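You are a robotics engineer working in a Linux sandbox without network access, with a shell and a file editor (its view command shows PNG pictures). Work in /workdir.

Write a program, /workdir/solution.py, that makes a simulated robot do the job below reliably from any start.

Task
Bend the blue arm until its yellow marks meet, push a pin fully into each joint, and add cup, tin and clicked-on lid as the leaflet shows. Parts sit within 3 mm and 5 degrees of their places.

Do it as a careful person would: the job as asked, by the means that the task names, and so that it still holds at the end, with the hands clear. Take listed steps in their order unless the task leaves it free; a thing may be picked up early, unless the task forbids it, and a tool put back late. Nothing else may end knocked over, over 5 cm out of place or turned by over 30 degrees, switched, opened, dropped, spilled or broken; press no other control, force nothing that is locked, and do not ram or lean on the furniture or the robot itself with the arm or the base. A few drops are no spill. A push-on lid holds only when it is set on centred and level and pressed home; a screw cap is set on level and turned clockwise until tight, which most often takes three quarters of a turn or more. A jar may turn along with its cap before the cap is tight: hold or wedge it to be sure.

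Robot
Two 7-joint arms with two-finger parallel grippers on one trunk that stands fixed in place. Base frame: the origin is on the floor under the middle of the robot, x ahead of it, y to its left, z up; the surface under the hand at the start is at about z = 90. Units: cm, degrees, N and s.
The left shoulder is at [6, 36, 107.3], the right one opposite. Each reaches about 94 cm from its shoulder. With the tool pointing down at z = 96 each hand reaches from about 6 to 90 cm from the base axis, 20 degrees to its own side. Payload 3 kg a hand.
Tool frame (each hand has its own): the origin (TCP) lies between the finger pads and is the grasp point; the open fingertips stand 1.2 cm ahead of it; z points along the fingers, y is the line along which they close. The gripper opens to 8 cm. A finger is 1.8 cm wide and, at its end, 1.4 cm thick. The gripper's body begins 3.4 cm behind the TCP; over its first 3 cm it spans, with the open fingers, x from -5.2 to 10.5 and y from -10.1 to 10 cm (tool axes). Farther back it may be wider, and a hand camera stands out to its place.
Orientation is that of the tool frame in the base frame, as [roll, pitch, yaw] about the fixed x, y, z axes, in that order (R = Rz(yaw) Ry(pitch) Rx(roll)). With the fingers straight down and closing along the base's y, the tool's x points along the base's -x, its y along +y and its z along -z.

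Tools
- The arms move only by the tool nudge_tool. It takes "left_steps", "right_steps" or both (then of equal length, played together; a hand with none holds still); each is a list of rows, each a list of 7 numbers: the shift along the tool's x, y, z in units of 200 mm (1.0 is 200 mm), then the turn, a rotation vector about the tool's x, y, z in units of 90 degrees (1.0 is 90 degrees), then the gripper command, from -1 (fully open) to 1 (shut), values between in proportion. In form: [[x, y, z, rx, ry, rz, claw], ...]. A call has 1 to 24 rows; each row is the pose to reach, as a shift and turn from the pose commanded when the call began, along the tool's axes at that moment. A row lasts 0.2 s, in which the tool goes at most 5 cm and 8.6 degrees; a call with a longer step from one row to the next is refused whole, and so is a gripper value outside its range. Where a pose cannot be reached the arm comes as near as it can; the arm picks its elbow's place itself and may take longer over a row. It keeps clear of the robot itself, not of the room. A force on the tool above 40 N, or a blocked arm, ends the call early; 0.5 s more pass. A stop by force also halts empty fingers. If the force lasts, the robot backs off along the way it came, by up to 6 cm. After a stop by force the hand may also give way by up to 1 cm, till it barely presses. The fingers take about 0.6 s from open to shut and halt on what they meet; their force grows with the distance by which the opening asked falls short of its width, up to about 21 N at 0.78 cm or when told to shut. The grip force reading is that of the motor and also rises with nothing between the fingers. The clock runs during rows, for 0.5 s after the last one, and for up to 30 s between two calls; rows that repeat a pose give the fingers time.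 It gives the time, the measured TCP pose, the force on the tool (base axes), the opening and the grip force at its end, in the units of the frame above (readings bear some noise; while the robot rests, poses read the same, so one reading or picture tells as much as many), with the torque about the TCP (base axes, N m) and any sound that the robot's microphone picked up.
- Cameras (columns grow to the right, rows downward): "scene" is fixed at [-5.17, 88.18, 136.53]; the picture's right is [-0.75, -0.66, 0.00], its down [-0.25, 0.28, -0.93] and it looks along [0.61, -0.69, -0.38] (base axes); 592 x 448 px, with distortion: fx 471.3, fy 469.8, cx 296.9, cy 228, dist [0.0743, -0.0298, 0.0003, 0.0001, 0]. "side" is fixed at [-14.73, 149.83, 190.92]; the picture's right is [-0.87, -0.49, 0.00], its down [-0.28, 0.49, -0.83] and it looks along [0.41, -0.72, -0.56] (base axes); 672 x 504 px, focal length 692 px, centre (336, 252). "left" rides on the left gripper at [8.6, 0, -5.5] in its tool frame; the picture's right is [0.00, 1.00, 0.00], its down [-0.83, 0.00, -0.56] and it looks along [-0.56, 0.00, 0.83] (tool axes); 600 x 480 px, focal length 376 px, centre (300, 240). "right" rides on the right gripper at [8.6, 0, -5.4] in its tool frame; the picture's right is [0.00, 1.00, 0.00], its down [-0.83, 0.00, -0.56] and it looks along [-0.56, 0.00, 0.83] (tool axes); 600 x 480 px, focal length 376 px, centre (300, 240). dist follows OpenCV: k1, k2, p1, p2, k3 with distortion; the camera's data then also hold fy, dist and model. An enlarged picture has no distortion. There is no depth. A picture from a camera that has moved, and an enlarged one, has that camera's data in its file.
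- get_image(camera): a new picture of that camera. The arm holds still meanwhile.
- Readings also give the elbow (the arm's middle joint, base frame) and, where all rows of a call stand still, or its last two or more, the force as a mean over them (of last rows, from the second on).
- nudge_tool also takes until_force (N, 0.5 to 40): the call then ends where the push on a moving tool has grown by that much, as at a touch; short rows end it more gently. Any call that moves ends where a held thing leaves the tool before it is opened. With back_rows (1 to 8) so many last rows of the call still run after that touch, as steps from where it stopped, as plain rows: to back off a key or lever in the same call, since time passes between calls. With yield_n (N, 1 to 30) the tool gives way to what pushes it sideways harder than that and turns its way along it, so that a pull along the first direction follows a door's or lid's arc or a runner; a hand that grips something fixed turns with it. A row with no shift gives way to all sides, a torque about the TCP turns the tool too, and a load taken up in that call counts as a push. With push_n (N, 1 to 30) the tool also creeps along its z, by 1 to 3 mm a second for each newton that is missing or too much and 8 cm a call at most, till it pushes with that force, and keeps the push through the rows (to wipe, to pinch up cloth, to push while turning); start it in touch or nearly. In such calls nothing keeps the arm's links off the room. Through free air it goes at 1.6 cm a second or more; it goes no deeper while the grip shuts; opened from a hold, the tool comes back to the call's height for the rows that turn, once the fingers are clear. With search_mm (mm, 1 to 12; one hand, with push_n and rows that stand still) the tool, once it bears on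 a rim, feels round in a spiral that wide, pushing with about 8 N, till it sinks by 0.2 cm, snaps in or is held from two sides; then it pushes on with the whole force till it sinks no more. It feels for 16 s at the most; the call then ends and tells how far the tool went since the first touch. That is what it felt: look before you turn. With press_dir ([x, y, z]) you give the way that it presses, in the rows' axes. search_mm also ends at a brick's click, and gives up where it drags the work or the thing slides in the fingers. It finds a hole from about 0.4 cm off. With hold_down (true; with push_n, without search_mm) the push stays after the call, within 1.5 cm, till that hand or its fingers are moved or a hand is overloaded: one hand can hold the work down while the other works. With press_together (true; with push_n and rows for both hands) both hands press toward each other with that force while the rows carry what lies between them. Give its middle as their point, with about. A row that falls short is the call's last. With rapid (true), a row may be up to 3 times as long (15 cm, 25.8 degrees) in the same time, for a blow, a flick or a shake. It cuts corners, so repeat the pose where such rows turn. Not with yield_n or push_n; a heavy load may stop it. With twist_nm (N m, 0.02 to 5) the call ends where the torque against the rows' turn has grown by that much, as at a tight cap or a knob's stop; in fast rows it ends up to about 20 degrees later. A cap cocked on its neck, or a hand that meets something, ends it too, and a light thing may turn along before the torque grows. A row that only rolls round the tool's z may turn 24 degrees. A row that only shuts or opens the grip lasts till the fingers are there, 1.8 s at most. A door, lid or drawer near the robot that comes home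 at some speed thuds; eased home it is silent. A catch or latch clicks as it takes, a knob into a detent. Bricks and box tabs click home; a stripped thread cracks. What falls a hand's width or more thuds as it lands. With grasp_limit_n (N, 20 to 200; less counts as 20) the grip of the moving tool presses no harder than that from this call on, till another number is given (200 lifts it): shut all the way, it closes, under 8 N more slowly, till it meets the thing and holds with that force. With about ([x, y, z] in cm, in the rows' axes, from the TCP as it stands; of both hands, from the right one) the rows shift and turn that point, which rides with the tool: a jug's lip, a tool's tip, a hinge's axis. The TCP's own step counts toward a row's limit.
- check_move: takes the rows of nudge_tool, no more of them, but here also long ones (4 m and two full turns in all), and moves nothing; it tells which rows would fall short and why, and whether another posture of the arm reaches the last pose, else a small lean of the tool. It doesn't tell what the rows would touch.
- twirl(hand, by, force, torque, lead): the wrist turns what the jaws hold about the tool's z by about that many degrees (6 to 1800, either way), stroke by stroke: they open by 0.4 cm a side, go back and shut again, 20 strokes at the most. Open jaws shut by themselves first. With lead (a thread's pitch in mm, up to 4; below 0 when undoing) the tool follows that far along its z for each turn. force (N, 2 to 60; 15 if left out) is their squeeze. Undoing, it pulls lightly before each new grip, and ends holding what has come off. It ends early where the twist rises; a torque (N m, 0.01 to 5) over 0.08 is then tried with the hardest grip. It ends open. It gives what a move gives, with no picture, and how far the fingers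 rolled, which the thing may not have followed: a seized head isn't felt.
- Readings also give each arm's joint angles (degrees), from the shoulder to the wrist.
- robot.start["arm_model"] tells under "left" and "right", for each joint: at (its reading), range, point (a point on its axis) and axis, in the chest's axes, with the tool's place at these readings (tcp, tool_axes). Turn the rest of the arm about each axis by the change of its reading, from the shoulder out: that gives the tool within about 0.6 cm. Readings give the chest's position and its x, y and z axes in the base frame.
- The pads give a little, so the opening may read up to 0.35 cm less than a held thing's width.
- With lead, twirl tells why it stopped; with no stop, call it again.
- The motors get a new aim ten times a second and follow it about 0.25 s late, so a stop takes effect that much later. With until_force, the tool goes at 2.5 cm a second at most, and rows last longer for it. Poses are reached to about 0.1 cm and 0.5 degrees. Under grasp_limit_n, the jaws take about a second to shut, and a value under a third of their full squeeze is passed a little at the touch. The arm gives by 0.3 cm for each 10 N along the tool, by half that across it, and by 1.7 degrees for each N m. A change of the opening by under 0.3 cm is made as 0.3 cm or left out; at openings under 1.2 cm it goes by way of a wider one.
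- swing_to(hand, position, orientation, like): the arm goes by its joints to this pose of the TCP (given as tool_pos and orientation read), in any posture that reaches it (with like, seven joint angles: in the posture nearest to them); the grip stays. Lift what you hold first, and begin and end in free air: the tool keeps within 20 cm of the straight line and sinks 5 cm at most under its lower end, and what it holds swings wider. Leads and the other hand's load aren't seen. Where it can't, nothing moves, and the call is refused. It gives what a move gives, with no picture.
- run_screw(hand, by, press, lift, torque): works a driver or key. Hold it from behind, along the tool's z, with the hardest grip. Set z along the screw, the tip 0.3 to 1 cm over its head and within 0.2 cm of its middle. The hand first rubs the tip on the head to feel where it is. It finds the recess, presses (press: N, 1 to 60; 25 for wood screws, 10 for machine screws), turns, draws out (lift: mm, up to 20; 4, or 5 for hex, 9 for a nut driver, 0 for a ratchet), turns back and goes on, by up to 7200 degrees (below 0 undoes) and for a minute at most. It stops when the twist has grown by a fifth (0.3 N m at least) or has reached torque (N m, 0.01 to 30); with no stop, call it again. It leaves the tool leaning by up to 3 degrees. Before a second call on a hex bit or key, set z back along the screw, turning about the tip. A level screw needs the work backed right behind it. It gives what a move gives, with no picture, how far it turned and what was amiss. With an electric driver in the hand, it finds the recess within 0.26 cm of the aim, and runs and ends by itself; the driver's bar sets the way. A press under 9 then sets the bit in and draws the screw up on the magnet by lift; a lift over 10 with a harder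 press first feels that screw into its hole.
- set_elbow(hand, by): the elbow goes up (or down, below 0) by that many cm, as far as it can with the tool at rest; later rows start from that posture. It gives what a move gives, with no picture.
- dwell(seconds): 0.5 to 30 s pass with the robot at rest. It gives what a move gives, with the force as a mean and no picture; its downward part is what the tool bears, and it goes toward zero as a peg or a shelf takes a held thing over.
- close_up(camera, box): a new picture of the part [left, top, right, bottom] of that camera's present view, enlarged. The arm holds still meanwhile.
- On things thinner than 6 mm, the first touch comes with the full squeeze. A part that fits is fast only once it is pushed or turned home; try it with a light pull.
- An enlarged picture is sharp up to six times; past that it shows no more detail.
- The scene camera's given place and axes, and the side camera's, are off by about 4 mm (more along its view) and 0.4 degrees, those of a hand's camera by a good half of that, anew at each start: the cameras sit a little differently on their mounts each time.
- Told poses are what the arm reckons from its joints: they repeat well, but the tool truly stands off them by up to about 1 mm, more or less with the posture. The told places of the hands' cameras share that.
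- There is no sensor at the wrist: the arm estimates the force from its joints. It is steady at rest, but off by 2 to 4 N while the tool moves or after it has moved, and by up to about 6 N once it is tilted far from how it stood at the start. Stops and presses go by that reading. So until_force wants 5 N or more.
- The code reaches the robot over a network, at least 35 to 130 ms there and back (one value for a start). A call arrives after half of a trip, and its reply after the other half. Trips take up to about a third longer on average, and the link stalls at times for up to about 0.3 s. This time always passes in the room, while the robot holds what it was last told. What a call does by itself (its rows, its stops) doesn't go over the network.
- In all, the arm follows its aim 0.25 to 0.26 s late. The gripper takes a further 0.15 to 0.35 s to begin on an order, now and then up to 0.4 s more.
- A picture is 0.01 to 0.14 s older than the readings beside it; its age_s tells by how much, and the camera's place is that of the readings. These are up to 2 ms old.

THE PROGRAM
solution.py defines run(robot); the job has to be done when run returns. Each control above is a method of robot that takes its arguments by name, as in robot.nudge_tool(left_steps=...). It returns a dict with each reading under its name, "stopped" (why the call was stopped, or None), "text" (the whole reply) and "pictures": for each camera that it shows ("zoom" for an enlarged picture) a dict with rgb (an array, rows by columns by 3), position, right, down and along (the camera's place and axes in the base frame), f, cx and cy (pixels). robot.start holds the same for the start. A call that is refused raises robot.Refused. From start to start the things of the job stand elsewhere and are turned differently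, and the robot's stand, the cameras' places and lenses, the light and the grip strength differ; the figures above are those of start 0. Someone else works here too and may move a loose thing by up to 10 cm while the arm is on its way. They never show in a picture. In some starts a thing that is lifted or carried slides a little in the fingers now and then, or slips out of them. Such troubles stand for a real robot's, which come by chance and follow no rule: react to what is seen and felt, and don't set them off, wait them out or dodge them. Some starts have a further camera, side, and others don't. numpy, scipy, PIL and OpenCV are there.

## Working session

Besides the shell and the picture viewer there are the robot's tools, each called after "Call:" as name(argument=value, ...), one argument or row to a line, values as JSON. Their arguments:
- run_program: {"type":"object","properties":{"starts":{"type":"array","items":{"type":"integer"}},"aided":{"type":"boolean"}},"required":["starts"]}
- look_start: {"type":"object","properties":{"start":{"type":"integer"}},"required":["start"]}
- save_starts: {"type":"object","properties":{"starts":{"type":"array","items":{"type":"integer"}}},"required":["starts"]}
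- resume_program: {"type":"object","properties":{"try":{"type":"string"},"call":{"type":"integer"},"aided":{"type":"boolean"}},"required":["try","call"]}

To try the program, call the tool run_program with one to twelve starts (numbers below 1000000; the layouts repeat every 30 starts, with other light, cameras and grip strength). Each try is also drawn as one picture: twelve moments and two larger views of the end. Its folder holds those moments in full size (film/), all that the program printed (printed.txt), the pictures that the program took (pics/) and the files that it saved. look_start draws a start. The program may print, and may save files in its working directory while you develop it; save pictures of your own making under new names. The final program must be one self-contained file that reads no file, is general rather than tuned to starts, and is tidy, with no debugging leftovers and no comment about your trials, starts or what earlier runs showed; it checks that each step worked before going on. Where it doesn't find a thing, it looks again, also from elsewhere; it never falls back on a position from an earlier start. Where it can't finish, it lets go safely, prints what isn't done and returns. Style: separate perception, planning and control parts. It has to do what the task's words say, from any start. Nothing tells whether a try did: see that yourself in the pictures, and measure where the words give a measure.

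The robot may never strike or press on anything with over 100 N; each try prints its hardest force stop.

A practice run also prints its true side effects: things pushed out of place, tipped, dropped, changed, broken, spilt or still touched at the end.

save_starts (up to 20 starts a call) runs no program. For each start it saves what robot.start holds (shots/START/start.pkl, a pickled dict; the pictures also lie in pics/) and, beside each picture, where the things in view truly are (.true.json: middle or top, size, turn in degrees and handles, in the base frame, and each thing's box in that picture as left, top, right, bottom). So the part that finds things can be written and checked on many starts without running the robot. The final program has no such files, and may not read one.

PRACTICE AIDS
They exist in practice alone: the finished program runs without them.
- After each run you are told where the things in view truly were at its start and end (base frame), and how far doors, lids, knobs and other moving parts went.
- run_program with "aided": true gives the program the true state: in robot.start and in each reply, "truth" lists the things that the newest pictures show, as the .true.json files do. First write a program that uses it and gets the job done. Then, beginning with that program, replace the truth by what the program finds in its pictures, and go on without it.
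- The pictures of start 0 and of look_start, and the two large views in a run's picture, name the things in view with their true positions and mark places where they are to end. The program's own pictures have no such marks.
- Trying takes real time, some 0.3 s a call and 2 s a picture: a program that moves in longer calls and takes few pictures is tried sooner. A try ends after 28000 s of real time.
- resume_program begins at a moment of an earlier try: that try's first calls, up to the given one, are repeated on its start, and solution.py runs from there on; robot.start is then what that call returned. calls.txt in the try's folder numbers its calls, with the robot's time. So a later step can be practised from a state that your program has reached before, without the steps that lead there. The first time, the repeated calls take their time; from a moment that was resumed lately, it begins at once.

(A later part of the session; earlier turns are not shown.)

```bash
cd /workdir; cat src/e_tracker.py
```

```text
# --------------------------------------------------------------------------
# Perception: keeping the scene up to date
# --------------------------------------------------------------------------

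COUNTS = {"cup": 1, "pin": 4, "tin": 1, "lid": 1}
MOUNT_SPREAD = (0.2, 0.2, 0.3, 0.25, 0.25, 0.25)
# How far the tool may truly stand off its told pose.
STRAY_SPREAD = (0.07, 0.07, 0.07, 0.1, 0.1, 0.1)
# Shifts and turns that a part may have made between the fingers, the least first.
SLIPS = sorted(itertools.product((0, -0.25, 0.25, -0.5, 0.5), (0, -10, 10, -20, 20, -30, 30)),
               key=lambda slip: 30 * abs(slip[0]) + abs(slip[1]))
# The share of a part's edges that a picture has to confirm.
TRUSTED = 0.52


def convincing(kind, fit, count):
    """Whether a fit shows a loose part. A pin's head alone does not tell which way round it lies."""
    shown, shares = fit.by_group([1] * len(PARTS[kind]))
    return fit.quality > TRUSTED and fit.count > count and (kind != "pin" or shown[1] < 15 or shares[1] > 0.3)


class Tracker:
    """Follows the things on the table, and learns how each hand's camera truly sits on its mount.

    The scene holds the blue arm where it stands relative to the tool's told pose at the last look;
    offset tells how far that is from its true place.
    """

    def __init__(self):
        self.scene = Scene()
        self.mounts, self.offset = np.zeros(12), np.zeros(8)
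        self.covariance = np.diag(np.square((1, 1, 0.05, 4, 1, 1, 1, 1) + 2 * MOUNT_SPREAD))
        self.unseen = np.zeros((0, 3))

    @staticmethod
    def camera(view, mounts, stray=np.zeros(6)):
        first = 6 * HANDS.index(view.hand)
        true_mount = view.tool @ small_pose(stray) @ CAMERA @ small_pose(mounts[first:first + 6])
        return true_mount @ (view.tool @ CAMERA).inverse() @ view.told

    def calibrate(self, views):
        """Learn a camera's mount from its open fingers, which stand alike in all of its views."""
        blend = copy.copy(views[0])
        blend.rgb, blend.gap = np.mean([view.rgb for view in views], 0), None
        fingers = [(solid, blend.tool) for solid in finger_solids(views[0].gap)]
        first = 6 * HANDS.index(blend.hand)
        guesses = [self.mounts + shift * np.eye(12)[first + axis]
                   for axis, shift in ((0, 0.0), (0, -0.25), (0, 0.25), (1, -0.25), (1, 0.25))]
        fit = max((fit_edges([blend], lambda _: fingers, guess, self.covariance[8:, 8:], (0.7, 0.4, 0.2, 0.1, 0.06),
                             lambda values, _: self.camera(blend, values), spacing=0.1, tolerance=0.04)
                   for guess in guesses), key=lambda fit: fit.quality)
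        if fit.quality > 0.7:
            self.mounts, self.covariance[8:, 8:] = fit.values, fit.covariance + np.eye(12) * 0.02 ** 2

    def survey(self, views):
        """Find the blue arm, the furniture and the parts. Tells whether the blue arm was found."""
        scene = self.scene
        for hand in HANDS:
            self.calibrate([view for view in views if view.hand == hand])
        for view in views:
            view.camera = self.camera(view, self.mounts)
        base = find_base(views)
        if base is None:
            return False
        scene.arm = np.append(base, np.zeros(4))
        if not self.find_joints(views):
            scene.arm = None
            return False
        for name, solid, find in (("holder", HOLDER, find_holder), ("leaflet", LEAFLET, find_leaflet)):
            pose = find(views, scene.solids())
            if pose is not None:
                scene.furniture[name] = (solid, pose)
        self.search_anew()
        self.search(views)
        return True

    def fit_arm(self, views, arm, covariance, reaches, links=5):
        """Fit the first links of the blue arm, the cameras' mounts and how the tool strays in each view."""
        prior = np.concatenate([arm, self.mounts, np.zeros(6 * len(views))])
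        return fit_edges(views, lambda values: self.scene.assembly(values[:8], links), prior,
                         block_diag(covariance, np.diag(np.square(STRAY_SPREAD * len(views)))), reaches,
                         lambda values, i: self.camera(views[i], values[8:20], values[20 + 6 * i:]),
                         self.scene.solids(links=0), 0.5)

    def adopt(self, fit, views):
        """Take a fit over if all links agree with the views, and tell whether they do."""
        sizes = [len(items) for items in LINKS] + [len(PARTS[thing.kind]) for thing in self.scene.riders()]
        shown, shares = fit.by_group(sizes)
        self.last=fit;fit.parts=(shown,shares)  # dev
        good = fit.quality > 0.6 and fit.count > 40 and (shares[:5][shown[:5] > 30] > 0.5).all()
        if good:
            self.covariance, self.mounts = fit.covariance[:20, :20], fit.values[8:20]
            self.offset[:3] = -views[0].tool.R @ fit.values[20:23] * (len(views) == 1)
            self.scene.set_arm(fit.values[:8] + self.offset)
        for view in views:
            view.camera = self.camera(view, self.mounts)
        return good

    def find_joints(self, views):
        """Find all joint angles afresh, from the base outward."""
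        arm, covariance = self.scene.arm - self.offset, self.covariance.copy()
        covariance[4:8, 4:8] += np.eye(4) * 10.0 ** 2
        for joint in range(4):
            arm = self.fit_arm(views, arm, covariance, (1.0, 0.5, 0.25), joint + 1).values[:8]
            arm[4 + joint] = find_angle(views, arm, joint, self.scene.solids(links=0))
        return self.adopt(self.fit_arm(views, arm, covariance, (0.8, 0.4, 0.2, 0.12)), views)

    def loosen(self, spreads):
        """Take in that each joint may have turned by about so much."""
        self.covariance[4:8, 4:8] += np.diag(np.square(spreads))

    def follow_arm(self, view):
        """Refit the blue arm. Tells whether the view shows it as expected."""
        return self.adopt(self.fit_arm([view], self.scene.arm - self.offset, self.covariance, (0.7, 0.4, 0.2, 0.12)),
                          [view])

    def follow_parts(self, view, held=None):
        """Refit the loose parts that the view should show, and look for any that have been moved."""
        scene = self.scene
        for thing in scene.things:
            others = scene.solids([thing])
            if thing.link is None and thing is not held and view.sees(thing.skin(), others).mean() > 0.5:
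                pose, fit = fit_resting(thing.kind, thing.pose, [view], scene, others)
                if convincing(thing.kind, fit, 15):
                    thing.pose, thing.sure = pose, True
                elif view.shows(thing, others, 0.7):
                    thing.sure = False
        self.search([view])

    def proud(self, thing, seat, way, view):
        """How far a part that was put in along a way stands out of its seat; None where the view does not show it."""
        if abs(unit(seat.p - view.camera.p) @ way) > 0.9:
            return None
        others, spread = self.scene.solids([thing]), (0.05, 0.05, 0.4, 1, 1, 1)
        fits = [fit_part(thing.kind, seat.shifted(-out * way), [view], others, spread, axes_along(way), spacing=0.2)
                for out in (np.arange(0, SHAFT - 0.5, 0.6) if thing.kind == "pin" else (0.0,))]
        pose, fit = best_of(fits)
        self.last=fit  # dev
        return (seat.p - pose.p) @ way if fit.quality > TRUSTED and fit.count > 15 else None

    def missing(self, kind):
        return COUNTS[kind] - sum(thing.sure for thing in self.scene.things if thing.kind == kind)

    def search_anew(self):
        """Count all of the table as not yet searched."""
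        cells = table_cells(TABLE + 1.5, 3.0).reshape(-1, 1, 3)
        self.unseen = cells[clearance(np.dstack([cells, np.zeros((len(cells), 1))]), self.scene.solids()) > 0, 0]

    def next_to_search(self, near):
        """The spot that is nearest to a given one among those not yet searched, or None."""
        if not len(self.unseen):
            return None
        nearest = np.linalg.norm(self.unseen - near, axis=1).argmin()
        spot = self.unseen[nearest]
        self.unseen = self.unseen[np.linalg.norm(self.unseen - spot, axis=1) > 4]
        return spot

    def search(self, views):
        scene = self.scene
        for kind, view in itertools.product(COUNTS, views):
            for rests in (RESTS[kind][:1], RESTS[kind][1:]):
                if self.missing(kind) > 0 or (rests[0] == RESTS[kind][0] and kind in ("pin", "cup")):
                    self.search_view(kind, rests, view, views)
        for kind in COUNTS:
            if self.missing(kind) <= 0:
                scene.things = [thing for thing in scene.things if thing.sure or thing.kind != kind]
        for view in views:
            if len(self.unseen):
                rays = [view.sees(self.unseen + shift, scene.solids()) for shift in (2 * X, -2 * X, 2 * Y, -2 * Y)]
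                close = np.linalg.norm(self.unseen - view.camera.p, axis=1) < 62
                self.unseen = self.unseen[(np.sum(rays, 0) < 3) | ~close]

    def search_view(self, kind, rests, view, views):
        scene = self.scene

        def known():
            return scene.solids([thing for thing in scene.things if not thing.sure])

        for pixel in eye_catchers(view, kind, known()):
            fits = [fit_resting(kind, guess, views, scene, known())
                    for guess in distinct(matching_poses(view, kind, pixel, rests, scene, known()))[:3]]
            if fits:
                pose, fit = best_of(fits)
                thing = Thing(kind, pose)
                if (convincing(kind, fit, 25) and view.shows(thing, known(), 0.4)
                        and clearance(thing.bulk(), known()) > -0.7):
                    self.enter(thing)

    def enter(self, found):
        """Add a part to the scene, as the nearest one of its kind that has been lost if there is any."""
        lost = [thing for thing in self.scene.loose(found.kind) if not thing.sure]
        if lost:
            thing = min(lost, key=lambda thing: np.linalg.norm(thing.pose.p - found.pose.p))
            thing.pose, thing.sure = found.pose, True
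        else:
            self.scene.things.append(found)

    def in_hand(self, thing, view):
        """The pose of a held part: the least slip among those that explain its outline best. None if none does."""
        pivot = thing.pose(Z * EYE_CATCHER[thing.kind][0])
        sight = Pose(pivot, axes(pivot - view.camera.p, view.tool.R[:, 1]))
        guesses = [sight @ Pose(Y * shift, spin(X * turn)) @ sight.inverse() @ thing.pose for shift, turn in SLIPS]
        others = self.scene.solids([thing])
        fits = [fit_part(thing.kind, guess, [view], others, (0.05, 0.3, 0.2, 8, 1, 1), sight.R,
                         (0.2, 0.12, 0.08, 0.06), close=True, spacing=0.12) for guess in guesses]
        scores = np.array([fit.length * fit.quality ** 8 for _, fit in fits])
        pose, fit = fits[np.argmax(scores >= 0.8 * scores.max())]
        self.last=fit  # dev
        return pose if fit.quality > TRUSTED and fit.count > 25 else None
```

```bash
cd /workdir; cat src/k_job.py
```

```text
# --------------------------------------------------------------------------
# Control: looking, bending and carrying
# --------------------------------------------------------------------------

TOUCH = {"until_force": 12.0}
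# Places from which the camera sees the marks, in the turret's frame.
ARM_EYES = (vec(-25, -19, 31), vec(-25, 9, 32), vec(-24, -6, 42), vec(-29, -6, 26))
# Places from which it looks at a spot on the table, relative to the spot; each look takes the next one.
SPOT_EYES = (vec(-12, 0, 34), vec(-15, 9, 31), vec(-6, -3, 35), vec(-15, -9, 31), vec(-8, 5, 35))
# How far a part may be seen to stand out of its seat.
SEATED = 0.33
# How much of a small turn of the turret goes into the give of the links and pads.
SPRING_BACK = 0.25


class Worker:
    """Carries out single steps, each checked by sight or touch. One that fails ends in free air."""

    def __init__(self, robot):
        self.mover, self.tracker = Mover(robot), Tracker()
        self.scene, self.planner = self.tracker.scene, self.mover.planner
        self.held = self.hold = self.carrier = None
        self.spot_eyes = itertools.cycle(SPOT_EYES)

    def look_from(self, eye, target, names=HANDS):
        scene = self.scene
        surroundings = (UNKNOWN, ()) if scene.arm is None else (scene.solids(), scene.solids(scene.things))
        way = self.mover.cheapest([look_ways(eye, target, *surroundings)], names, 60, 4)
        if way is None:
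            raise Setback("there is no place to look from")
        hand = self.mover.begin(way)
        log("  from", hand.name, (hand.aim @ CAMERA).p, hand.joints, way.cost)
        hand.set_gap(8.0)
        return hand

    def observe(self, hand):
        """Take a picture and bring the scene up to date."""
        view = hand.picture()
        view.shows_arm = self.tracker.follow_arm(view)
        self.tracker.follow_parts(view, self.held)
        log("  look", view.shows_arm, self.scene.arm, " ".join("%d" % min(9, 10 * q) if n > 12 else "-" for n, q in zip(*self.tracker.last.parts)), self.tracker.last.count, [(t.kind, t.pose.p) for t in self.scene.things if not t.sure], truth_arm(self.mover.readings))
        return view

    def close_look(self, hand, view, thing):
        """An enlarged picture of the part of a view in which a thing is expected."""
        pixels = view.project(thing.skin())
        low, high = pixels.min(0) - 35, pixels.max(0) + 35
        half = view.size * min(1.0, ((high - low) / view.size).max()) / 2
        middle = np.clip((low + high) / 2, half, view.size - half)
        close = hand.picture(np.concatenate([middle - half, middle + half]).round())
        close.camera = self.tracker.camera(close, self.tracker.mounts)
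        return close

    def survey(self, shift):
        for hand in self.mover.hands.values():
            hand.go(hand.pose.shifted(Z * max(0, 130 - hand.pose.p[2])), pace=4)
        views = [self.look_from(eye + shift, target, [name]).picture() for name, eye, target in SURVEY]
        if not self.tracker.survey(views):
            raise Setback("the blue arm was not found")
        log("survey", self.scene.arm, self.tracker.mounts, [(t.kind, t.pose.p) for t in self.scene.things], [(k, p.p, azimuth(p.R[:, 0])) for k, (_, p) in self.scene.furniture.items()])

    def inspect_arm(self):
        """Look at the blue arm from the side that bears its marks, and measure how its parts sit.

        Tells which of them are not to be seen there.
        """
        frame, seen, unseen = link_poses(self.scene.arm)[1], False, self.scene.riders()
        for eye in ARM_EYES:
            view = self.observe(self.look_from(frame(eye), frame(vec(-4, -7, 15))))
            if view.shows_arm or self.tracker.find_joints([view]):
                seen, unseen = True, [thing for thing in unseen if not self.inspect_rider(thing, view)]
                if not unseen:
                    break
        if not seen:
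            raise Setback("the blue arm cannot be made out")
        return unseen

    def inspect_rider(self, thing, view):
        """Whether a view shows a part in its slot. A pin may stand proud there."""
        goal = slot_goal(self.scene, thing.slot)
        proud = self.tracker.proud(thing, goal.pose, goal.way, view)
        log("  rider", thing.slot, proud, self.tracker.last.quality, self.tracker.last.count)
        if proud is None or (thing.kind != "pin" and proud > 2 * SEATED):
            return False
        thing.sure = True
        if thing.kind == "pin":
            self.seat(thing, thing.slot, max(0.0, proud))
        return True

    def seat(self, thing, slot, proud=0.0):
        goal = slot_goal(self.scene, slot)
        self.scene.attach(thing, goal.pose.shifted(-proud * goal.way), slot, goal.link)

    def inspect_spot(self, spot):
        return self.observe(self.look_from(spot + next(self.spot_eyes), spot))

    def checked(self, hand, ways):
        """The cheapest of the ways that the hand can take from where it stands."""
        for way in sorted(ways, key=lambda way: way.cost):
            if self.planner.still_open(hand.name, way, self.mover.postures(hand.name)):
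                return way
        raise Setback("the way is no longer free")

    def bend(self, joint, way):
        scene, grip, opening = self.scene, way.choice, way.steps[0].gap
        hand = self.mover.begin(way)
        log("bend", joint, hand.name, hand.joints, way.cost, grip.link)
        self.observe(hand)
        way = self.checked(hand, bend_ways(scene, joint, [grip]))
        hand.set_gap(opening)
        hand.go(*way.poses[:2])
        try:
            if hand.go(way.poses[2], pace=0.5, **TOUCH):
                raise Contact("the hand met something")
            hand.set_gap(0.0)
            if abs(hand.gap - grip.width) > 0.5:
                raise Setback("the link is not between the fingers")
            frame = link_poses(scene.arm)[joint + 1]
            angle = scene.arm[4 + joint]
            spring = np.sign(angle) * SPRING_BACK * (joint == 0 and abs(angle) < 2)
            turned = hand.turn_about(frame.p, frame.R @ (X if joint else Z), -angle - spring) + spring
            log("  turned", turned, hand.force, (hand.aim.inverse() @ hand.pose).p)
            scene.set_arm(with_angle(scene.arm, joint, scene.arm[4 + joint] + turned))
        finally:
            self.tracker.loosen(np.where(np.arange(4) == joint, 2.0, 0.7))
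            hand.set_gap(opening)
            hand.go(hand.aim.backed(9))

    def sighted(self, hand, way):
        """The poses of a way to pick a thing up, for the place where a new picture shows it."""
        thing, expected = way.thing, way.steps[2].pose(way.hold.seat.p)
        self.observe(hand)
        log("  seen", thing.sure, thing.pose.p, thing.pose.z)
        if not thing.sure or np.linalg.norm(thing.pose.p - expected) > 2:
            raise Setback(f"the {thing.kind} is not where it was")
        return self.checked(hand, pick_ways(self.scene, thing, [way.hold], way.choice)).poses[:3]

    def pick(self, way):
        thing, hold = way.thing, way.hold
        hand = self.mover.begin(way)
        log("pick", thing.kind, thing.pose.p, hand.name, hand.joints, way.cost, hold.seat.z, hold.width, way.choice)
        hand.set_gap(8.0)
        clear, raised, grip = self.sighted(hand, way)
        hand.set_gap(hold.opening)
        try:
            if hand.go(clear, raised, pace=0.5, **TOUCH):
                raise Contact(f"the hand met something above the {thing.kind}")
            clear, raised, grip = self.sighted(hand, way)
            if hand.go(raised, grip, pace=0.4, **TOUCH):
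                raise Contact(f"the hand met something at the {thing.kind}")
            hand.set_gap(0.0)
            log("  grip", hand.gap, hand.force)
            if not hold.fits(hand.gap):
                raise Setback(f"the {thing.kind} is not between the fingers")
        except Setback:
            hand.set_gap(hold.opening)
            hand.go(raised, clear, pace=1.0)
            hand.set_gap(8.0)
            self.observe(hand)
            raise
        self.held, self.hold, self.carrier = thing, hold, hand
        hand.go(raised, clear, pace=1.0)
        self.inspect_load()

    def shove(self, way):
        """Push a thing along the table, to where there is room to take it."""
        thing, lay, poses = way.thing, way.thing.pose, way.poses
        hand = self.mover.begin(way)
        log("shove", thing.kind, thing.pose.p, hand.name, hand.joints, way.cost, way.choice, way.steps[0].gap, poses[2].z)
        hand.set_gap(8.0)
        self.observe(hand)
        if not thing.sure or np.linalg.norm(thing.pose.p - lay.p) > 1:
            raise Setback(f"the {thing.kind} is not where it was")
        hand.set_gap(way.steps[0].gap)
        if hand.go(*poses[:3], pace=0.4, **TOUCH):
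            hand.go(*poses[1::-1], pace=1.0)
            raise Contact(f"the hand met something at the {thing.kind}")
        hand.go(poses[-1], pace=0.25, **TOUCH)
        log("  shoved", "-", hand.pose.p - poses[2].p, hand.force)
        self.scene.lose(thing, lay.shifted((hand.pose.p - poses[2].p) * (1, 1, 0)))
        hand.go(*poses[2::-1], pace=1.0)
        self.inspect_spot(thing.middle)

    def let_go(self):
        """Lower the held part until it rests on something, and open the fingers."""
        hand, start = self.carrier, self.carrier.aim
        hand.go(start.shifted((TABLE - start.p[2]) * Z), pace=0.4, **TOUCH)
        hand.set_gap(self.hold.opening)
        self.held = None
        hand.go(start, pace=1.0)

    def feel_load(self):
        """Make sure that the part is still held."""
        thing = self.held
        thing.pose = self.carrier.pose @ self.hold.seat
        if not self.hold.fits(self.carrier.gap):
            self.held = None
            self.scene.lose(thing, settled(thing.kind, thing.pose, self.scene))
            raise Setback(f"the {thing.kind} slipped out of the fingers")

    def inspect_load(self):
        """Measure how the held part sits between the fingers."""
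        hand, thing = self.carrier, self.held
        self.feel_load()
        view = self.close_look(hand, self.observe(hand), thing)
        pose = self.tracker.in_hand(thing, view)
        log("  held", self.tracker.last.quality, self.tracker.last.count, pose and ((view.tool.inverse() @ pose).p, (view.tool.inverse() @ pose).z), "true", truth(self.mover.readings, thing, view.tool))
        if pose is not None:
            thing.pose, self.hold = pose, self.hold.seated(view.tool.inverse() @ pose)

    def lined_up(self, hand, way):
        """A way to put the held part down, for how it and its slot were last seen to stand."""
        hold, goal = (self.hold, slot_goal(self.scene, way.goal.slot)) if way.goal.slot else (way.hold, way.goal)
        return self.checked(hand, place_ways(self.scene, self.held, [hold], goal, way.choice))

    def place(self, way):
        thing, hand = self.held, self.mover.begin(way)
        log("place", thing.kind, hand.joints, way.cost, way.choice, way.goal.pose.p)
        back = [hand.aim]
        try:
            self.inspect_load()
            way = self.lined_up(hand, way)
            back = way.poses[1::-1]
            if hand.go(*way.poses[:2], pace=0.5, **TOUCH):
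                raise Contact(f"the {thing.kind} met something on its way")
            self.feel_load()
            self.observe(hand)
            way = self.lined_up(hand, way)
            goal, (_, before, inside, *pressing, after, clear) = way.goal, way.poses
            short = self.insert(hand, goal, before, inside, bool(pressing))
            if goal.slot == "lid":
                self.press_lid(hand)
        except Setback:
            hand.go(*back, pace=0.8)
            raise
        hand.set_gap(self.hold.opening)
        self.held, thing.pose = None, goal.pose
        if goal.slot:
            self.seat(thing, goal.slot)
            self.tracker.loosen((0.4, 1.0, 1.0, 1.0))
        if pressing:
            self.press_pin(hand, goal, pressing[0].shifted(-max(0.0, short) * goal.way), pressing[1])
        hand.go(after, clear, pace=1.0)

    def insert(self, hand, goal, before, inside, into_hole):
        """Move the held part in, and tell how far short it stopped. A pin or cup that lands on a rim feels round."""
        def short():
            return (inside.p - hand.pose.p) @ goal.way

        def depth():
            return (hand.pose(self.hold.seat(PIN_TIP * Z)) - goal.pose(HEAD_HALF * Z)) @ goal.way

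        hand.go(before)
        hand.go(inside, pace=0.2, until_force=9.0)
        log("  in", "-", short(), hand.force, goal.pose.p)
        on_rim = abs(depth()) < 0.7 if into_hole else goal.slot == "cup" and short() < 1.0
        if short() > 0.35 and on_rim:
            hand.feel_in(goal.way)
            log("  felt", short(), hand.pose.p - inside.p, hand.force)
            hand.go(hand.aim.shifted(min(0.0, short()) * goal.way), pace=0.3)
        arrived = depth() > 1.3 if into_hole else short() < (0.35 if goal.slot else 1.5)
        if not arrived or not self.hold.fits(hand.gap):
            self.tracker.loosen((0.4, 0.7, 0.7, 0.7))
            hand.go(hand.aim.shifted((before.p - hand.aim.p) @ goal.way * goal.way), pace=0.3)
            raise Setback(f"the {self.held.kind} did not go in")
        return short()

    def press_pin(self, hand, goal, behind, home):
        """Push a pin home with the shut fingers, and harder if it stops short of its seat."""
        hand.go(behind, pace=0.5)
        hand.set_gap(0.0)
        for force in (12.0, 25.0):
            stopped = hand.go(home.shifted((0.5 + 0.035 * force) * goal.way), pace=0.15, until_force=force)
            short = (home.p - hand.pose.p) @ goal.way
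            log("  pressed", stopped, short, hand.force)
            if short < 0.4:
                break
        pin = self.scene.filler(goal.slot)
        if stopped or short > -0.6:
            self.seat(pin, goal.slot, short if short >= 0.4 else 0.0)
        else:
            self.scene.lose(pin, settled(pin.kind, pin.pose, self.scene))
        hand.go(behind, pace=1.0)

    def press_again(self, goal, way):
        hand = self.mover.begin(way)
        log("repress", goal.slot, hand.name, way.choice, standing_proud(self.scene, goal.slot))
        self.observe(hand)
        goal = slot_goal(self.scene, goal.slot)
        clear, behind, home = self.checked(hand, press_ways(self.scene, goal, way.choice)).poses
        hand.set_gap(0.0)
        try:
            if hand.go(clear, behind, pace=0.5, **TOUCH):
                raise Contact("the hand met something on its way")
            self.press_pin(hand, goal, behind, home)
        finally:
            hand.go(clear, pace=1.0)

    def press_lid(self, hand):
        """Follow the ring as it sinks by the joints' play, then press along the tin until the lid snaps."""
        sunk, poses = sinking(self.scene.arm, hand.aim)
        down, hand.heard = -link_poses(sunk)[4].z, ""
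        hand.go(*poses, pace=0.2, until_force=15.0)
        self.scene.set_arm(sunk)
        self.tracker.loosen((0.4, 1.5, 1.5, 1.5))
        for _ in range(14):
            log("  lid", hand.pose.p, hand.force, hand.heard)
            if "snap" in hand.heard or "click" in hand.heard:
                return hand.go(hand.pose.shifted(-0.1 * down), pace=0.3)
            if -hand.force @ down > 33 or hand.go(hand.aim.shifted(0.2 * down), pace=0.1):
                break
        raise Setback("the lid did not click")


# --------------------------------------------------------------------------
# The job
# --------------------------------------------------------------------------

# How far from its mark each joint may stand for its pin to go in, and how far once the lid has been pressed on.
MARK_TOLERANCE, FINAL_TOLERANCE = (0.8, 1.5, 1.5, 1.5), (0.5, 0.45, 0.6, 1.2)
ATTEMPTS = 20


class Job:
    """Goes through the leaflet, always taking up the first step that is not done."""

    def __init__(self, robot):
        self.worker = Worker(robot)
        self.mover, self.tracker, self.scene = self.worker.mover, self.worker.tracker, self.worker.scene
        self.transfers = Transfers(self.mover.planner, self.scene, self.mover.postures)
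        self.attempts, self.corrections, self.jolted = collections.Counter(), collections.Counter(), False

    def tolerance(self, joint):
        """How far a joint may stand from its mark. A pinned one that has given is set straight a few times only."""
        if standing_proud(self.scene, SLOTS[joint]) > 1.5:
            return MARK_TOLERANCE[joint]
        if self.scene.filler("lid") and self.corrections[JOINTS[joint]] < 2:
            return FINAL_TOLERANCE[joint]
        return 2.0 if self.corrections[JOINTS[joint]] < 5 else PLAY + 1.0

    def seated(self, slot):
        return standing_proud(self.scene, slot) < (SEATED if self.corrections[slot] < 3 else 1.5)

    def undone(self):
        if self.scene.arm is None:
            return ["survey", *JOINTS, *SLOTS]
        order = (1, 2, 3, 0) if self.scene.filler("lid") else (0, 1, 2, 3)
        bent = [JOINTS[joint] for joint in order if abs(self.scene.arm[4 + joint]) > self.tolerance(joint)]
        return bent + [slot for slot in SLOTS if not self.seated(slot)]

    def survey(self, attempt):
        self.worker.survey(3 * min(attempt, 1) * heading(140 * attempt))
        for kind in COUNTS:
            self.search(kind, 4)

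    def search(self, kind, looks):
        """Look for missing parts of a kind, beginning where they were last."""
        near = next((thing.pose.p for thing in self.scene.loose(kind) if not thing.sure), self.scene.arm[:3])
        for _ in range(looks):
            spot = self.tracker.next_to_search(near) if self.tracker.missing(kind) > 0 else None
            if spot is None:
                return
            with contextlib.suppress(Setback):
                self.worker.inspect_spot(spot)

    def check_arm(self):
        """Look the blue arm over. A part that is not seen on it is searched for on the table."""
        for thing in self.worker.inspect_arm():
            if thing.sure:
                thing.sure = False
                self.tracker.search_anew()
                self.search(thing.kind, 10)

    def bend(self, joint):
        self.corrections[JOINTS[joint]] += bool(self.scene.filler(SLOTS[joint]))
        way = self.mover.cheapest([bend_ways(self.scene, joint, grips) for grips in GRIPS[joint]])
        if way is None:
            raise Setback("there is no way to take hold of it")
        try:
            self.worker.bend(joint, way)
        finally:
            self.check_arm()

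    def candidates(self, kind):
        """The loose parts of a kind whose places are known."""
        if not any(thing.sure for thing in self.scene.loose(kind)):
            self.tracker.search_anew()
            self.search(kind, 12)
        things = [thing for thing in self.scene.loose(kind) if thing.sure]
        if not things:
            raise Setback(f"no {kind} is to be seen")
        return things

    def free(self, things):
        """Push one of the things, for none of which there is a grip, into the open."""
        for thing in things:
            self.worker.inspect_spot(thing.middle)
            way = self.transfers.shove(thing) if thing.sure else None
            if way:
                self.transfers.failures[thing] += 1
                self.worker.shove(way)
                self.transfers.failures[thing] = 0
                return
        raise Setback(f"there is no way to bring the {things[0].kind} to its place")

    def deliver(self, goals):
        """Bring the held part to one of the goals, or else put it down on the table."""
        worker = self.worker
        worker.feel_load()
        load = (worker.carrier.name, worker.held, worker.hold)
        way = (self.transfers.onward(*load, goals)
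               or self.transfers.onward(*load, table_goals(self.scene, worker.held, 4)))
        if way is None:
            raise Setback(f"there is no way to put the {worker.held.kind} down")
        worker.place(way)
        if way.goal.slot:
            self.check_arm()
        else:
            worker.carrier.set_gap(8.0)
            worker.observe(worker.carrier)

    def press(self, goal):
        self.corrections[goal.slot] += 1
        way = self.mover.cheapest([press_ways(self.scene, goal)])
        if way is None:
            raise Setback("there is no way to press it home")
        self.worker.press_again(goal, way)
        self.check_arm()

    def install(self, slot):
        """Take a part one move nearer to a slot: into it, to a better place on the table, or into the open."""
        goal = slot_goal(self.scene, slot)
        if self.worker.held:
            return self.deliver([goal] if self.worker.hold.fitting and self.attempts[slot] % 4 else [])
        if self.scene.filler(slot):
            return self.press(goal)
        things = self.candidates(slot.split()[-1])
        pair = self.transfers.plan(things, goal)
        if pair is None:
            return self.free(things)
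        pick, place = pair
        self.transfers.failures[pick.hold] += 1
        self.worker.pick(pick)
        self.deliver([place.goal])
        self.transfers.failures[pick.hold] -= bool(self.scene.filler(slot)) or not place.goal.slot

    def take_up(self, step):
        held = self.worker.held
        if held and (held.kind != step.split()[-1] or self.scene.filler(step)):
            self.deliver([])
        elif self.jolted and not held:
            self.jolted = False
            self.check_arm()
        elif step in SLOTS:
            self.install(step)
        elif step in JOINTS:
            self.bend(JOINTS.index(step))
        else:
            self.survey(self.attempts[step])

    def run(self):
        while self.undone() and self.attempts[self.undone()[0]] < ATTEMPTS:
            step = self.undone()[0]
            try:
                self.take_up(step)
            except Setback as setback:
                print(f"{step.capitalize()}: {setback}.")
                log("SETBACK", setback)
                if isinstance(setback, Contact) and self.scene.arm is not None:
                    self.jolted = True
                    self.tracker.loosen((0.7, 2.0, 2.0, 2.0))
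            self.attempts[step] += 1
        self.finish()

    def finish(self):
        """Put down what is held, take the hands away and tell what is not done."""
        for attempt in range(4):
            with contextlib.suppress(Setback):
                if self.worker.held and attempt < 2:
                    self.deliver([])
                if self.worker.held:
                    self.worker.let_go()
                for name in HANDS:
                    self.mover.park(name, UNKNOWN if self.scene.arm is None else self.scene.solids())
                break
        print("Not done: " + ", ".join(self.undone()) + "." if self.undone() else "Done.")


def run(robot):
    Job(robot).run()
```

```bash
cd /workdir; cat src/j_control.py; cat dev/ih10.py; cat dev/ih7.py
```

```text
# --------------------------------------------------------------------------
# Control: the robot's hands and cameras
# --------------------------------------------------------------------------


class Setback(Exception):
    """A step did not work out and is to be tried afresh."""


class Contact(Setback):
    """The arm met something where it should not have."""


class Refusal(Setback):
    """The robot would not carry a call out."""


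def euler_of(R):
    pitch = math.atan2(-R[2, 0], math.hypot(R[0, 0], R[1, 0]))
    yaw = math.atan2(R[1, 0], R[0, 0])
    rest = (spin(Z * math.degrees(yaw)) @ spin(Y * math.degrees(pitch))).T @ R
    return [math.degrees(angle) for angle in (math.atan2(rest[2, 1], rest[2, 2]), pitch, yaw)]


class Hand:
    """One arm with its gripper and camera; the readings are shared with the other one."""

    def __init__(self, robot, name, readings):
        self.robot, self.name, self.readings = robot, name, readings
        self.aim = self.pose
        self.opening = self.gap
        self.heard = ""

    def reading(self, what):
        return np.array(self.readings[f"{self.name}_{what}"], float)

    @property
    def pose(self):
        turn = Rotation.from_euler("xyz", self.reading("orientation"), degrees=True)
        return Pose(self.reading("tool_pos"), turn.as_matrix())

    @property
    def joints(self):
        return self.reading("joint angles")

    @property
    def gap(self):
        return float(self.reading("finger_gap"))

    @property
    def force(self):
        return self.reading("force")

    def call(self, control, **arguments):
        try:
            reply = getattr(self.robot, control)(**arguments)
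        except self.robot.Refused as refusal:
            raise Refusal(f"{control} was refused: {refusal}") from None
        self.readings.update(reply)
        self.heard += "".join(line for line in reply["text"].splitlines() if line.startswith("heard"))
        if "heard" in reply["text"]: log("  HEARD", [line for line in reply["text"].splitlines() if line.startswith("heard")])  # dev
        return reply

    def follow(self, poses, **guard):
        """Go through closely spaced poses. Tells whether a force or a block ended that early."""
        for first in range(0, len(poses), 24):
            some = poses[first:first + 24]
            moves = [self.aim.inverse() @ pose for pose in some]
            claw = min(1.0, max(-1.0, 1 - self.opening / 4))
            rows = [[*map(float, move.p / 20), *map(float, spin_of(move.R) / 90), claw] for move in moves]
            reply = self.call("nudge_tool", **{f"{self.name}_steps": rows}, **guard)
            self.aim = some[-1]
            if reply["stopped"]:
                self.aim = self.pose
                return True
        return False

    def go(self, *poses, pace=2.5, **guard):
        """Go through the poses in straight lines, pace cm a row, and come to rest."""
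        rows = []
        for pose in poses:
            rows += (rows[-1] if rows else self.aim).line_to(pose, pace, min(7.0, 4 * pace))
        return self.follow(rows + rows[-1:], **guard)

    def turn_about(self, pivot, axis, angle):
        """Carry what is held round an axis, making up for the arm's give. Tells how far it went."""
        start, hinge = self.aim, Pose(pivot, axes_along(axis))
        first, asked, gone = azimuth(hinge.inverse()(self.pose.p)), 0.0, 0.0
        for _ in range(4):
            more = angle - gone
            if abs(more) < 0.2 or abs(asked + more - angle) > 5:
                break
            turns = np.linspace(asked, asked + more, 2 + int(abs(more) / 2.5))[1:]
            arc = [hinge @ Pose(R=spin(Z * turn)) @ hinge.inverse() @ start for turn in turns]
            stopped = self.follow(arc + arc[-1:])
            asked, gone = asked + more, (azimuth(hinge.inverse()(self.pose.p)) - first + 180) % 360 - 180
            if stopped:
                break
        return gone

    def feel_in(self, way):
        """Press lightly along a direction, and feel round for the hole that lies there."""
        self.follow([self.aim] * 2, push_n=10.0, search_mm=6.0, press_dir=(way @ self.aim.R).tolist())
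        self.aim = self.pose

    def set_gap(self, gap):
        if gap != self.opening:
            self.opening = gap
            self.follow([self.aim] * 3)

    def swing(self, pose, joints):
        reply = self.call("swing_to", hand=self.name, position=pose.p.tolist(), orientation=euler_of(pose.R),
                          like=joints.tolist())
        self.aim = self.pose if reply["stopped"] else pose
        if reply["stopped"]:
            raise Contact(f"a swing was stopped: {reply['stopped']}")

    def picture(self, box=None):
        if box is None:
            shot = self.call("get_image", camera=self.name)["pictures"][self.name]
        else:
            shot = self.call("close_up", camera=self.name, box=[float(edge) for edge in box])["pictures"]["zoom"]
        return View(shot, self.name, self.pose, self.gap)


class Mover:
    """Takes one hand at a time to where its next way begins, while the other one waits aside."""

    def __init__(self, robot):
        self.readings = dict(robot.start)
        self.hands = {name: Hand(robot, name, self.readings) for name in HANDS}
        self.planner = Planner(robot.start)
        self.rests = {name: Pose((34, 52 * SIDE[name], 130), axes(-Z, -X)) for name in HANDS}
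        self.parked = {name: chain.solve(self.rests[name].p[None], self.rests[name].R[None], chain.at[None])[0][0]
                       for name, chain in self.planner.chains.items()}

    def postures(self, name):
        """The posture of this arm, and that in which the other one will wait."""
        return {name: self.hands[name].joints, OTHER[name]: self.parked[OTHER[name]]}

    def cheapest(self, batches, names=HANDS, keep=24, seeds=8):
        """Among batches of ways, the cheapest clear one that a hand can take, or None."""
        ways = [way for batch in batches for way in self.planner.clear_ways(batch)]
        found = [way for name in names for way in self.planner.reachable(name, ways, self.postures(name), keep, seeds)]
        return min(found, key=lambda way: way.cost, default=None)

    def swing(self, name, joints, step):
        hand, chain = self.hands[name], self.planner.chains[name]
        for attempt in range(3):
            route = self.planner.route(name, joints, {n: self.hands[n].joints for n in HANDS}, step, attempt > 0)
            if route is None:
                raise Setback("no free route")
            try:
                for q in route[:-1]:
                    hand.swing(chain.tool(q), q)
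                return hand.swing(step.pose, joints)
            except Refusal:
                continue
        raise Setback("the swings were refused")

    def park(self, name, obstacles):
        hand = self.hands[name]
        if hand.aim.distance(self.rests[name])[0] > 1:
            self.swing(name, self.parked[name], Step(self.rests[name], hand.gap, obstacles))

    def begin(self, way):
        """Bring the way's hand to its first pose."""
        first = way.steps[0]
        self.park(OTHER[way.hand], first.obstacles)
        self.swing(way.hand, way.joints, first)
        return self.hands[way.hand]
from ih4 import *
I=items();np.set_printoptions(linewidth=200,suppress=True,precision=2)
seed=int(sys.argv[1]);rng=np.random.default_rng(seed)
I=[i for k,i in enumerate(I) if round(ang(i[2].z))%360 not in (165,180) or k%3==seed]
I+=I[-2:]*3
tr=Tracker();tr.scene.arm=vec(200,0,90,0,0,0,0,0)
for kind in ('none','shift','turn'):
  R=[]
  for p,f,seat in I:
    p=dict(p,mounts=p['mounts']+rng.normal(size=12)*.02*seed)
    v=view_of(p,f)
    a=rng.uniform(0,2*np.pi);m=rng.uniform(.2,.5) if kind=='shift' else rng.uniform(0,.15)*(kind=='turn');t=rng.choice([-1,1])*rng.uniform(6,28) if kind=='turn' else 0
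    prior=Pose(seat.p+m*vec(np.cos(a),0,np.sin(a)),spin(Y*t)@seat.R)
    pose=tr.in_hand(Thing('pin',v.tool@prior),v)
    R.append((*err(seat,v.tool.inverse()@pose),tr.last.quality))
    if abs(R[-1][1])>.3: print(kind,round(ang(seat.z)),f,np.array(R[-1]))
  R=np.array(R)
  print('%s %d %.1f/%.1f tip %.2f/%.2f y %.2f/%.2f q%.2f'%(kind,len(R),*[x for c in (0,1,2) for x in (np.sqrt((R[:,c]**2).mean()),abs(R[:,c]).max())],R[:,3].min()),flush=True)
from ih3 import *
import time
def select(kind,v,prior,slips,spread,reaches,mode):
    pivot=prior(Z*EYE_CATCHER[kind][0]);sight=Pose(pivot,axes(pivot-v.camera.p,v.tool.R[:,1]))
    fits=[fit_part(kind,sight@Pose(Y*s,spin(X*t))@sight.inverse()@prior,[v],[],spread,sight.R,reaches,True,.12) for s,t in slips]
    sc=np.array([f.count*f.quality if mode=='old' else f.length*f.quality**8 for _,f in fits])
    return fits[np.flatnonzero(sc>=(.85 if mode=='old' else .8)*sc.max())[0]]
OLD=[*itertools.product((0,-.5,.5),(0,-12,12)),*itertools.product((0,),(-25,25,-38,38))]
NEW=sorted(itertools.product((0,-.25,.25,-.5,.5),(0,-10,10,-20,20,-30,30)),key=lambda s:abs(s[0])*30+abs(s[1]))
def ang(z): return math.degrees(math.atan2(z[2],z[0]))
mode=sys.argv[1];rng=np.random.default_rng(0)
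MID={"tin":3.5,"lid":1.7,"cup":2.6}
for kind in sys.argv[3:]:
    R=[];t0=time.process_time()
    for p in cases(RUNS):
        if p['kind']!=kind: continue
        seat=p['hold'].seat;f,t,_=p['looks'][min(1,len(p['looks'])-1)]
        if t is None: continue
        for k in range(3):
            v=view_of(p,f)
            a=rng.uniform(0,2*np.pi);m=(0,rng.uniform(.2,.5),rng.uniform(0,.15))[k];turn=rng.choice([-1,1])*rng.uniform(5,20)*(k==2)
            prior=Pose(m*vec(np.cos(a),0,np.sin(a)))@Pose(Z*.6,spin(Y*turn))@Pose(-Z*.6)@seat
            D={"cup":float(sys.argv[2]),"tin":.3,"lid":.3}[kind]
            if mode=='old': pose,fit=select(kind,v,v.tool@prior,OLD,(.05,.4,D,8,1,1),(.5,.25,.12,.08),mode)
            else: pose,fit=select(kind,v,v.tool@prior,NEW,(.05,.3,D,8,1,1),(.2,.12,.08,.06),mode)
            q=v.tool.inverse()@pose;d=q(Z*MID[kind])-t[:3]
            if abs(angle_between(pose.z,Z)-t[4])>5: print(f,k,m,turn,t,angle_between(pose.z,Z),fit.quality)
            R.append((k,angle_between(pose.z,Z)-t[4],np.hypot(d@np.cross(seat.z,Y),d[1]),d@seat.z,fit.quality))
    R=np.array(R)
    print(mode,kind,len(R),'%.1fs'%((time.process_time()-t0)/len(R)),' | '.join('tilt %.1f/%.1f lat %.2f/%.2f ax %.2f/%.2f q%.2f'%(*[x for c in (1,2,3) for x in (np.sqrt((r[:,c]**2).mean()),abs(r[:,c]).max())],r[:,4].min()) for k in range(3) for r in [R[R[:,0]==k]]),flush=True)
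```

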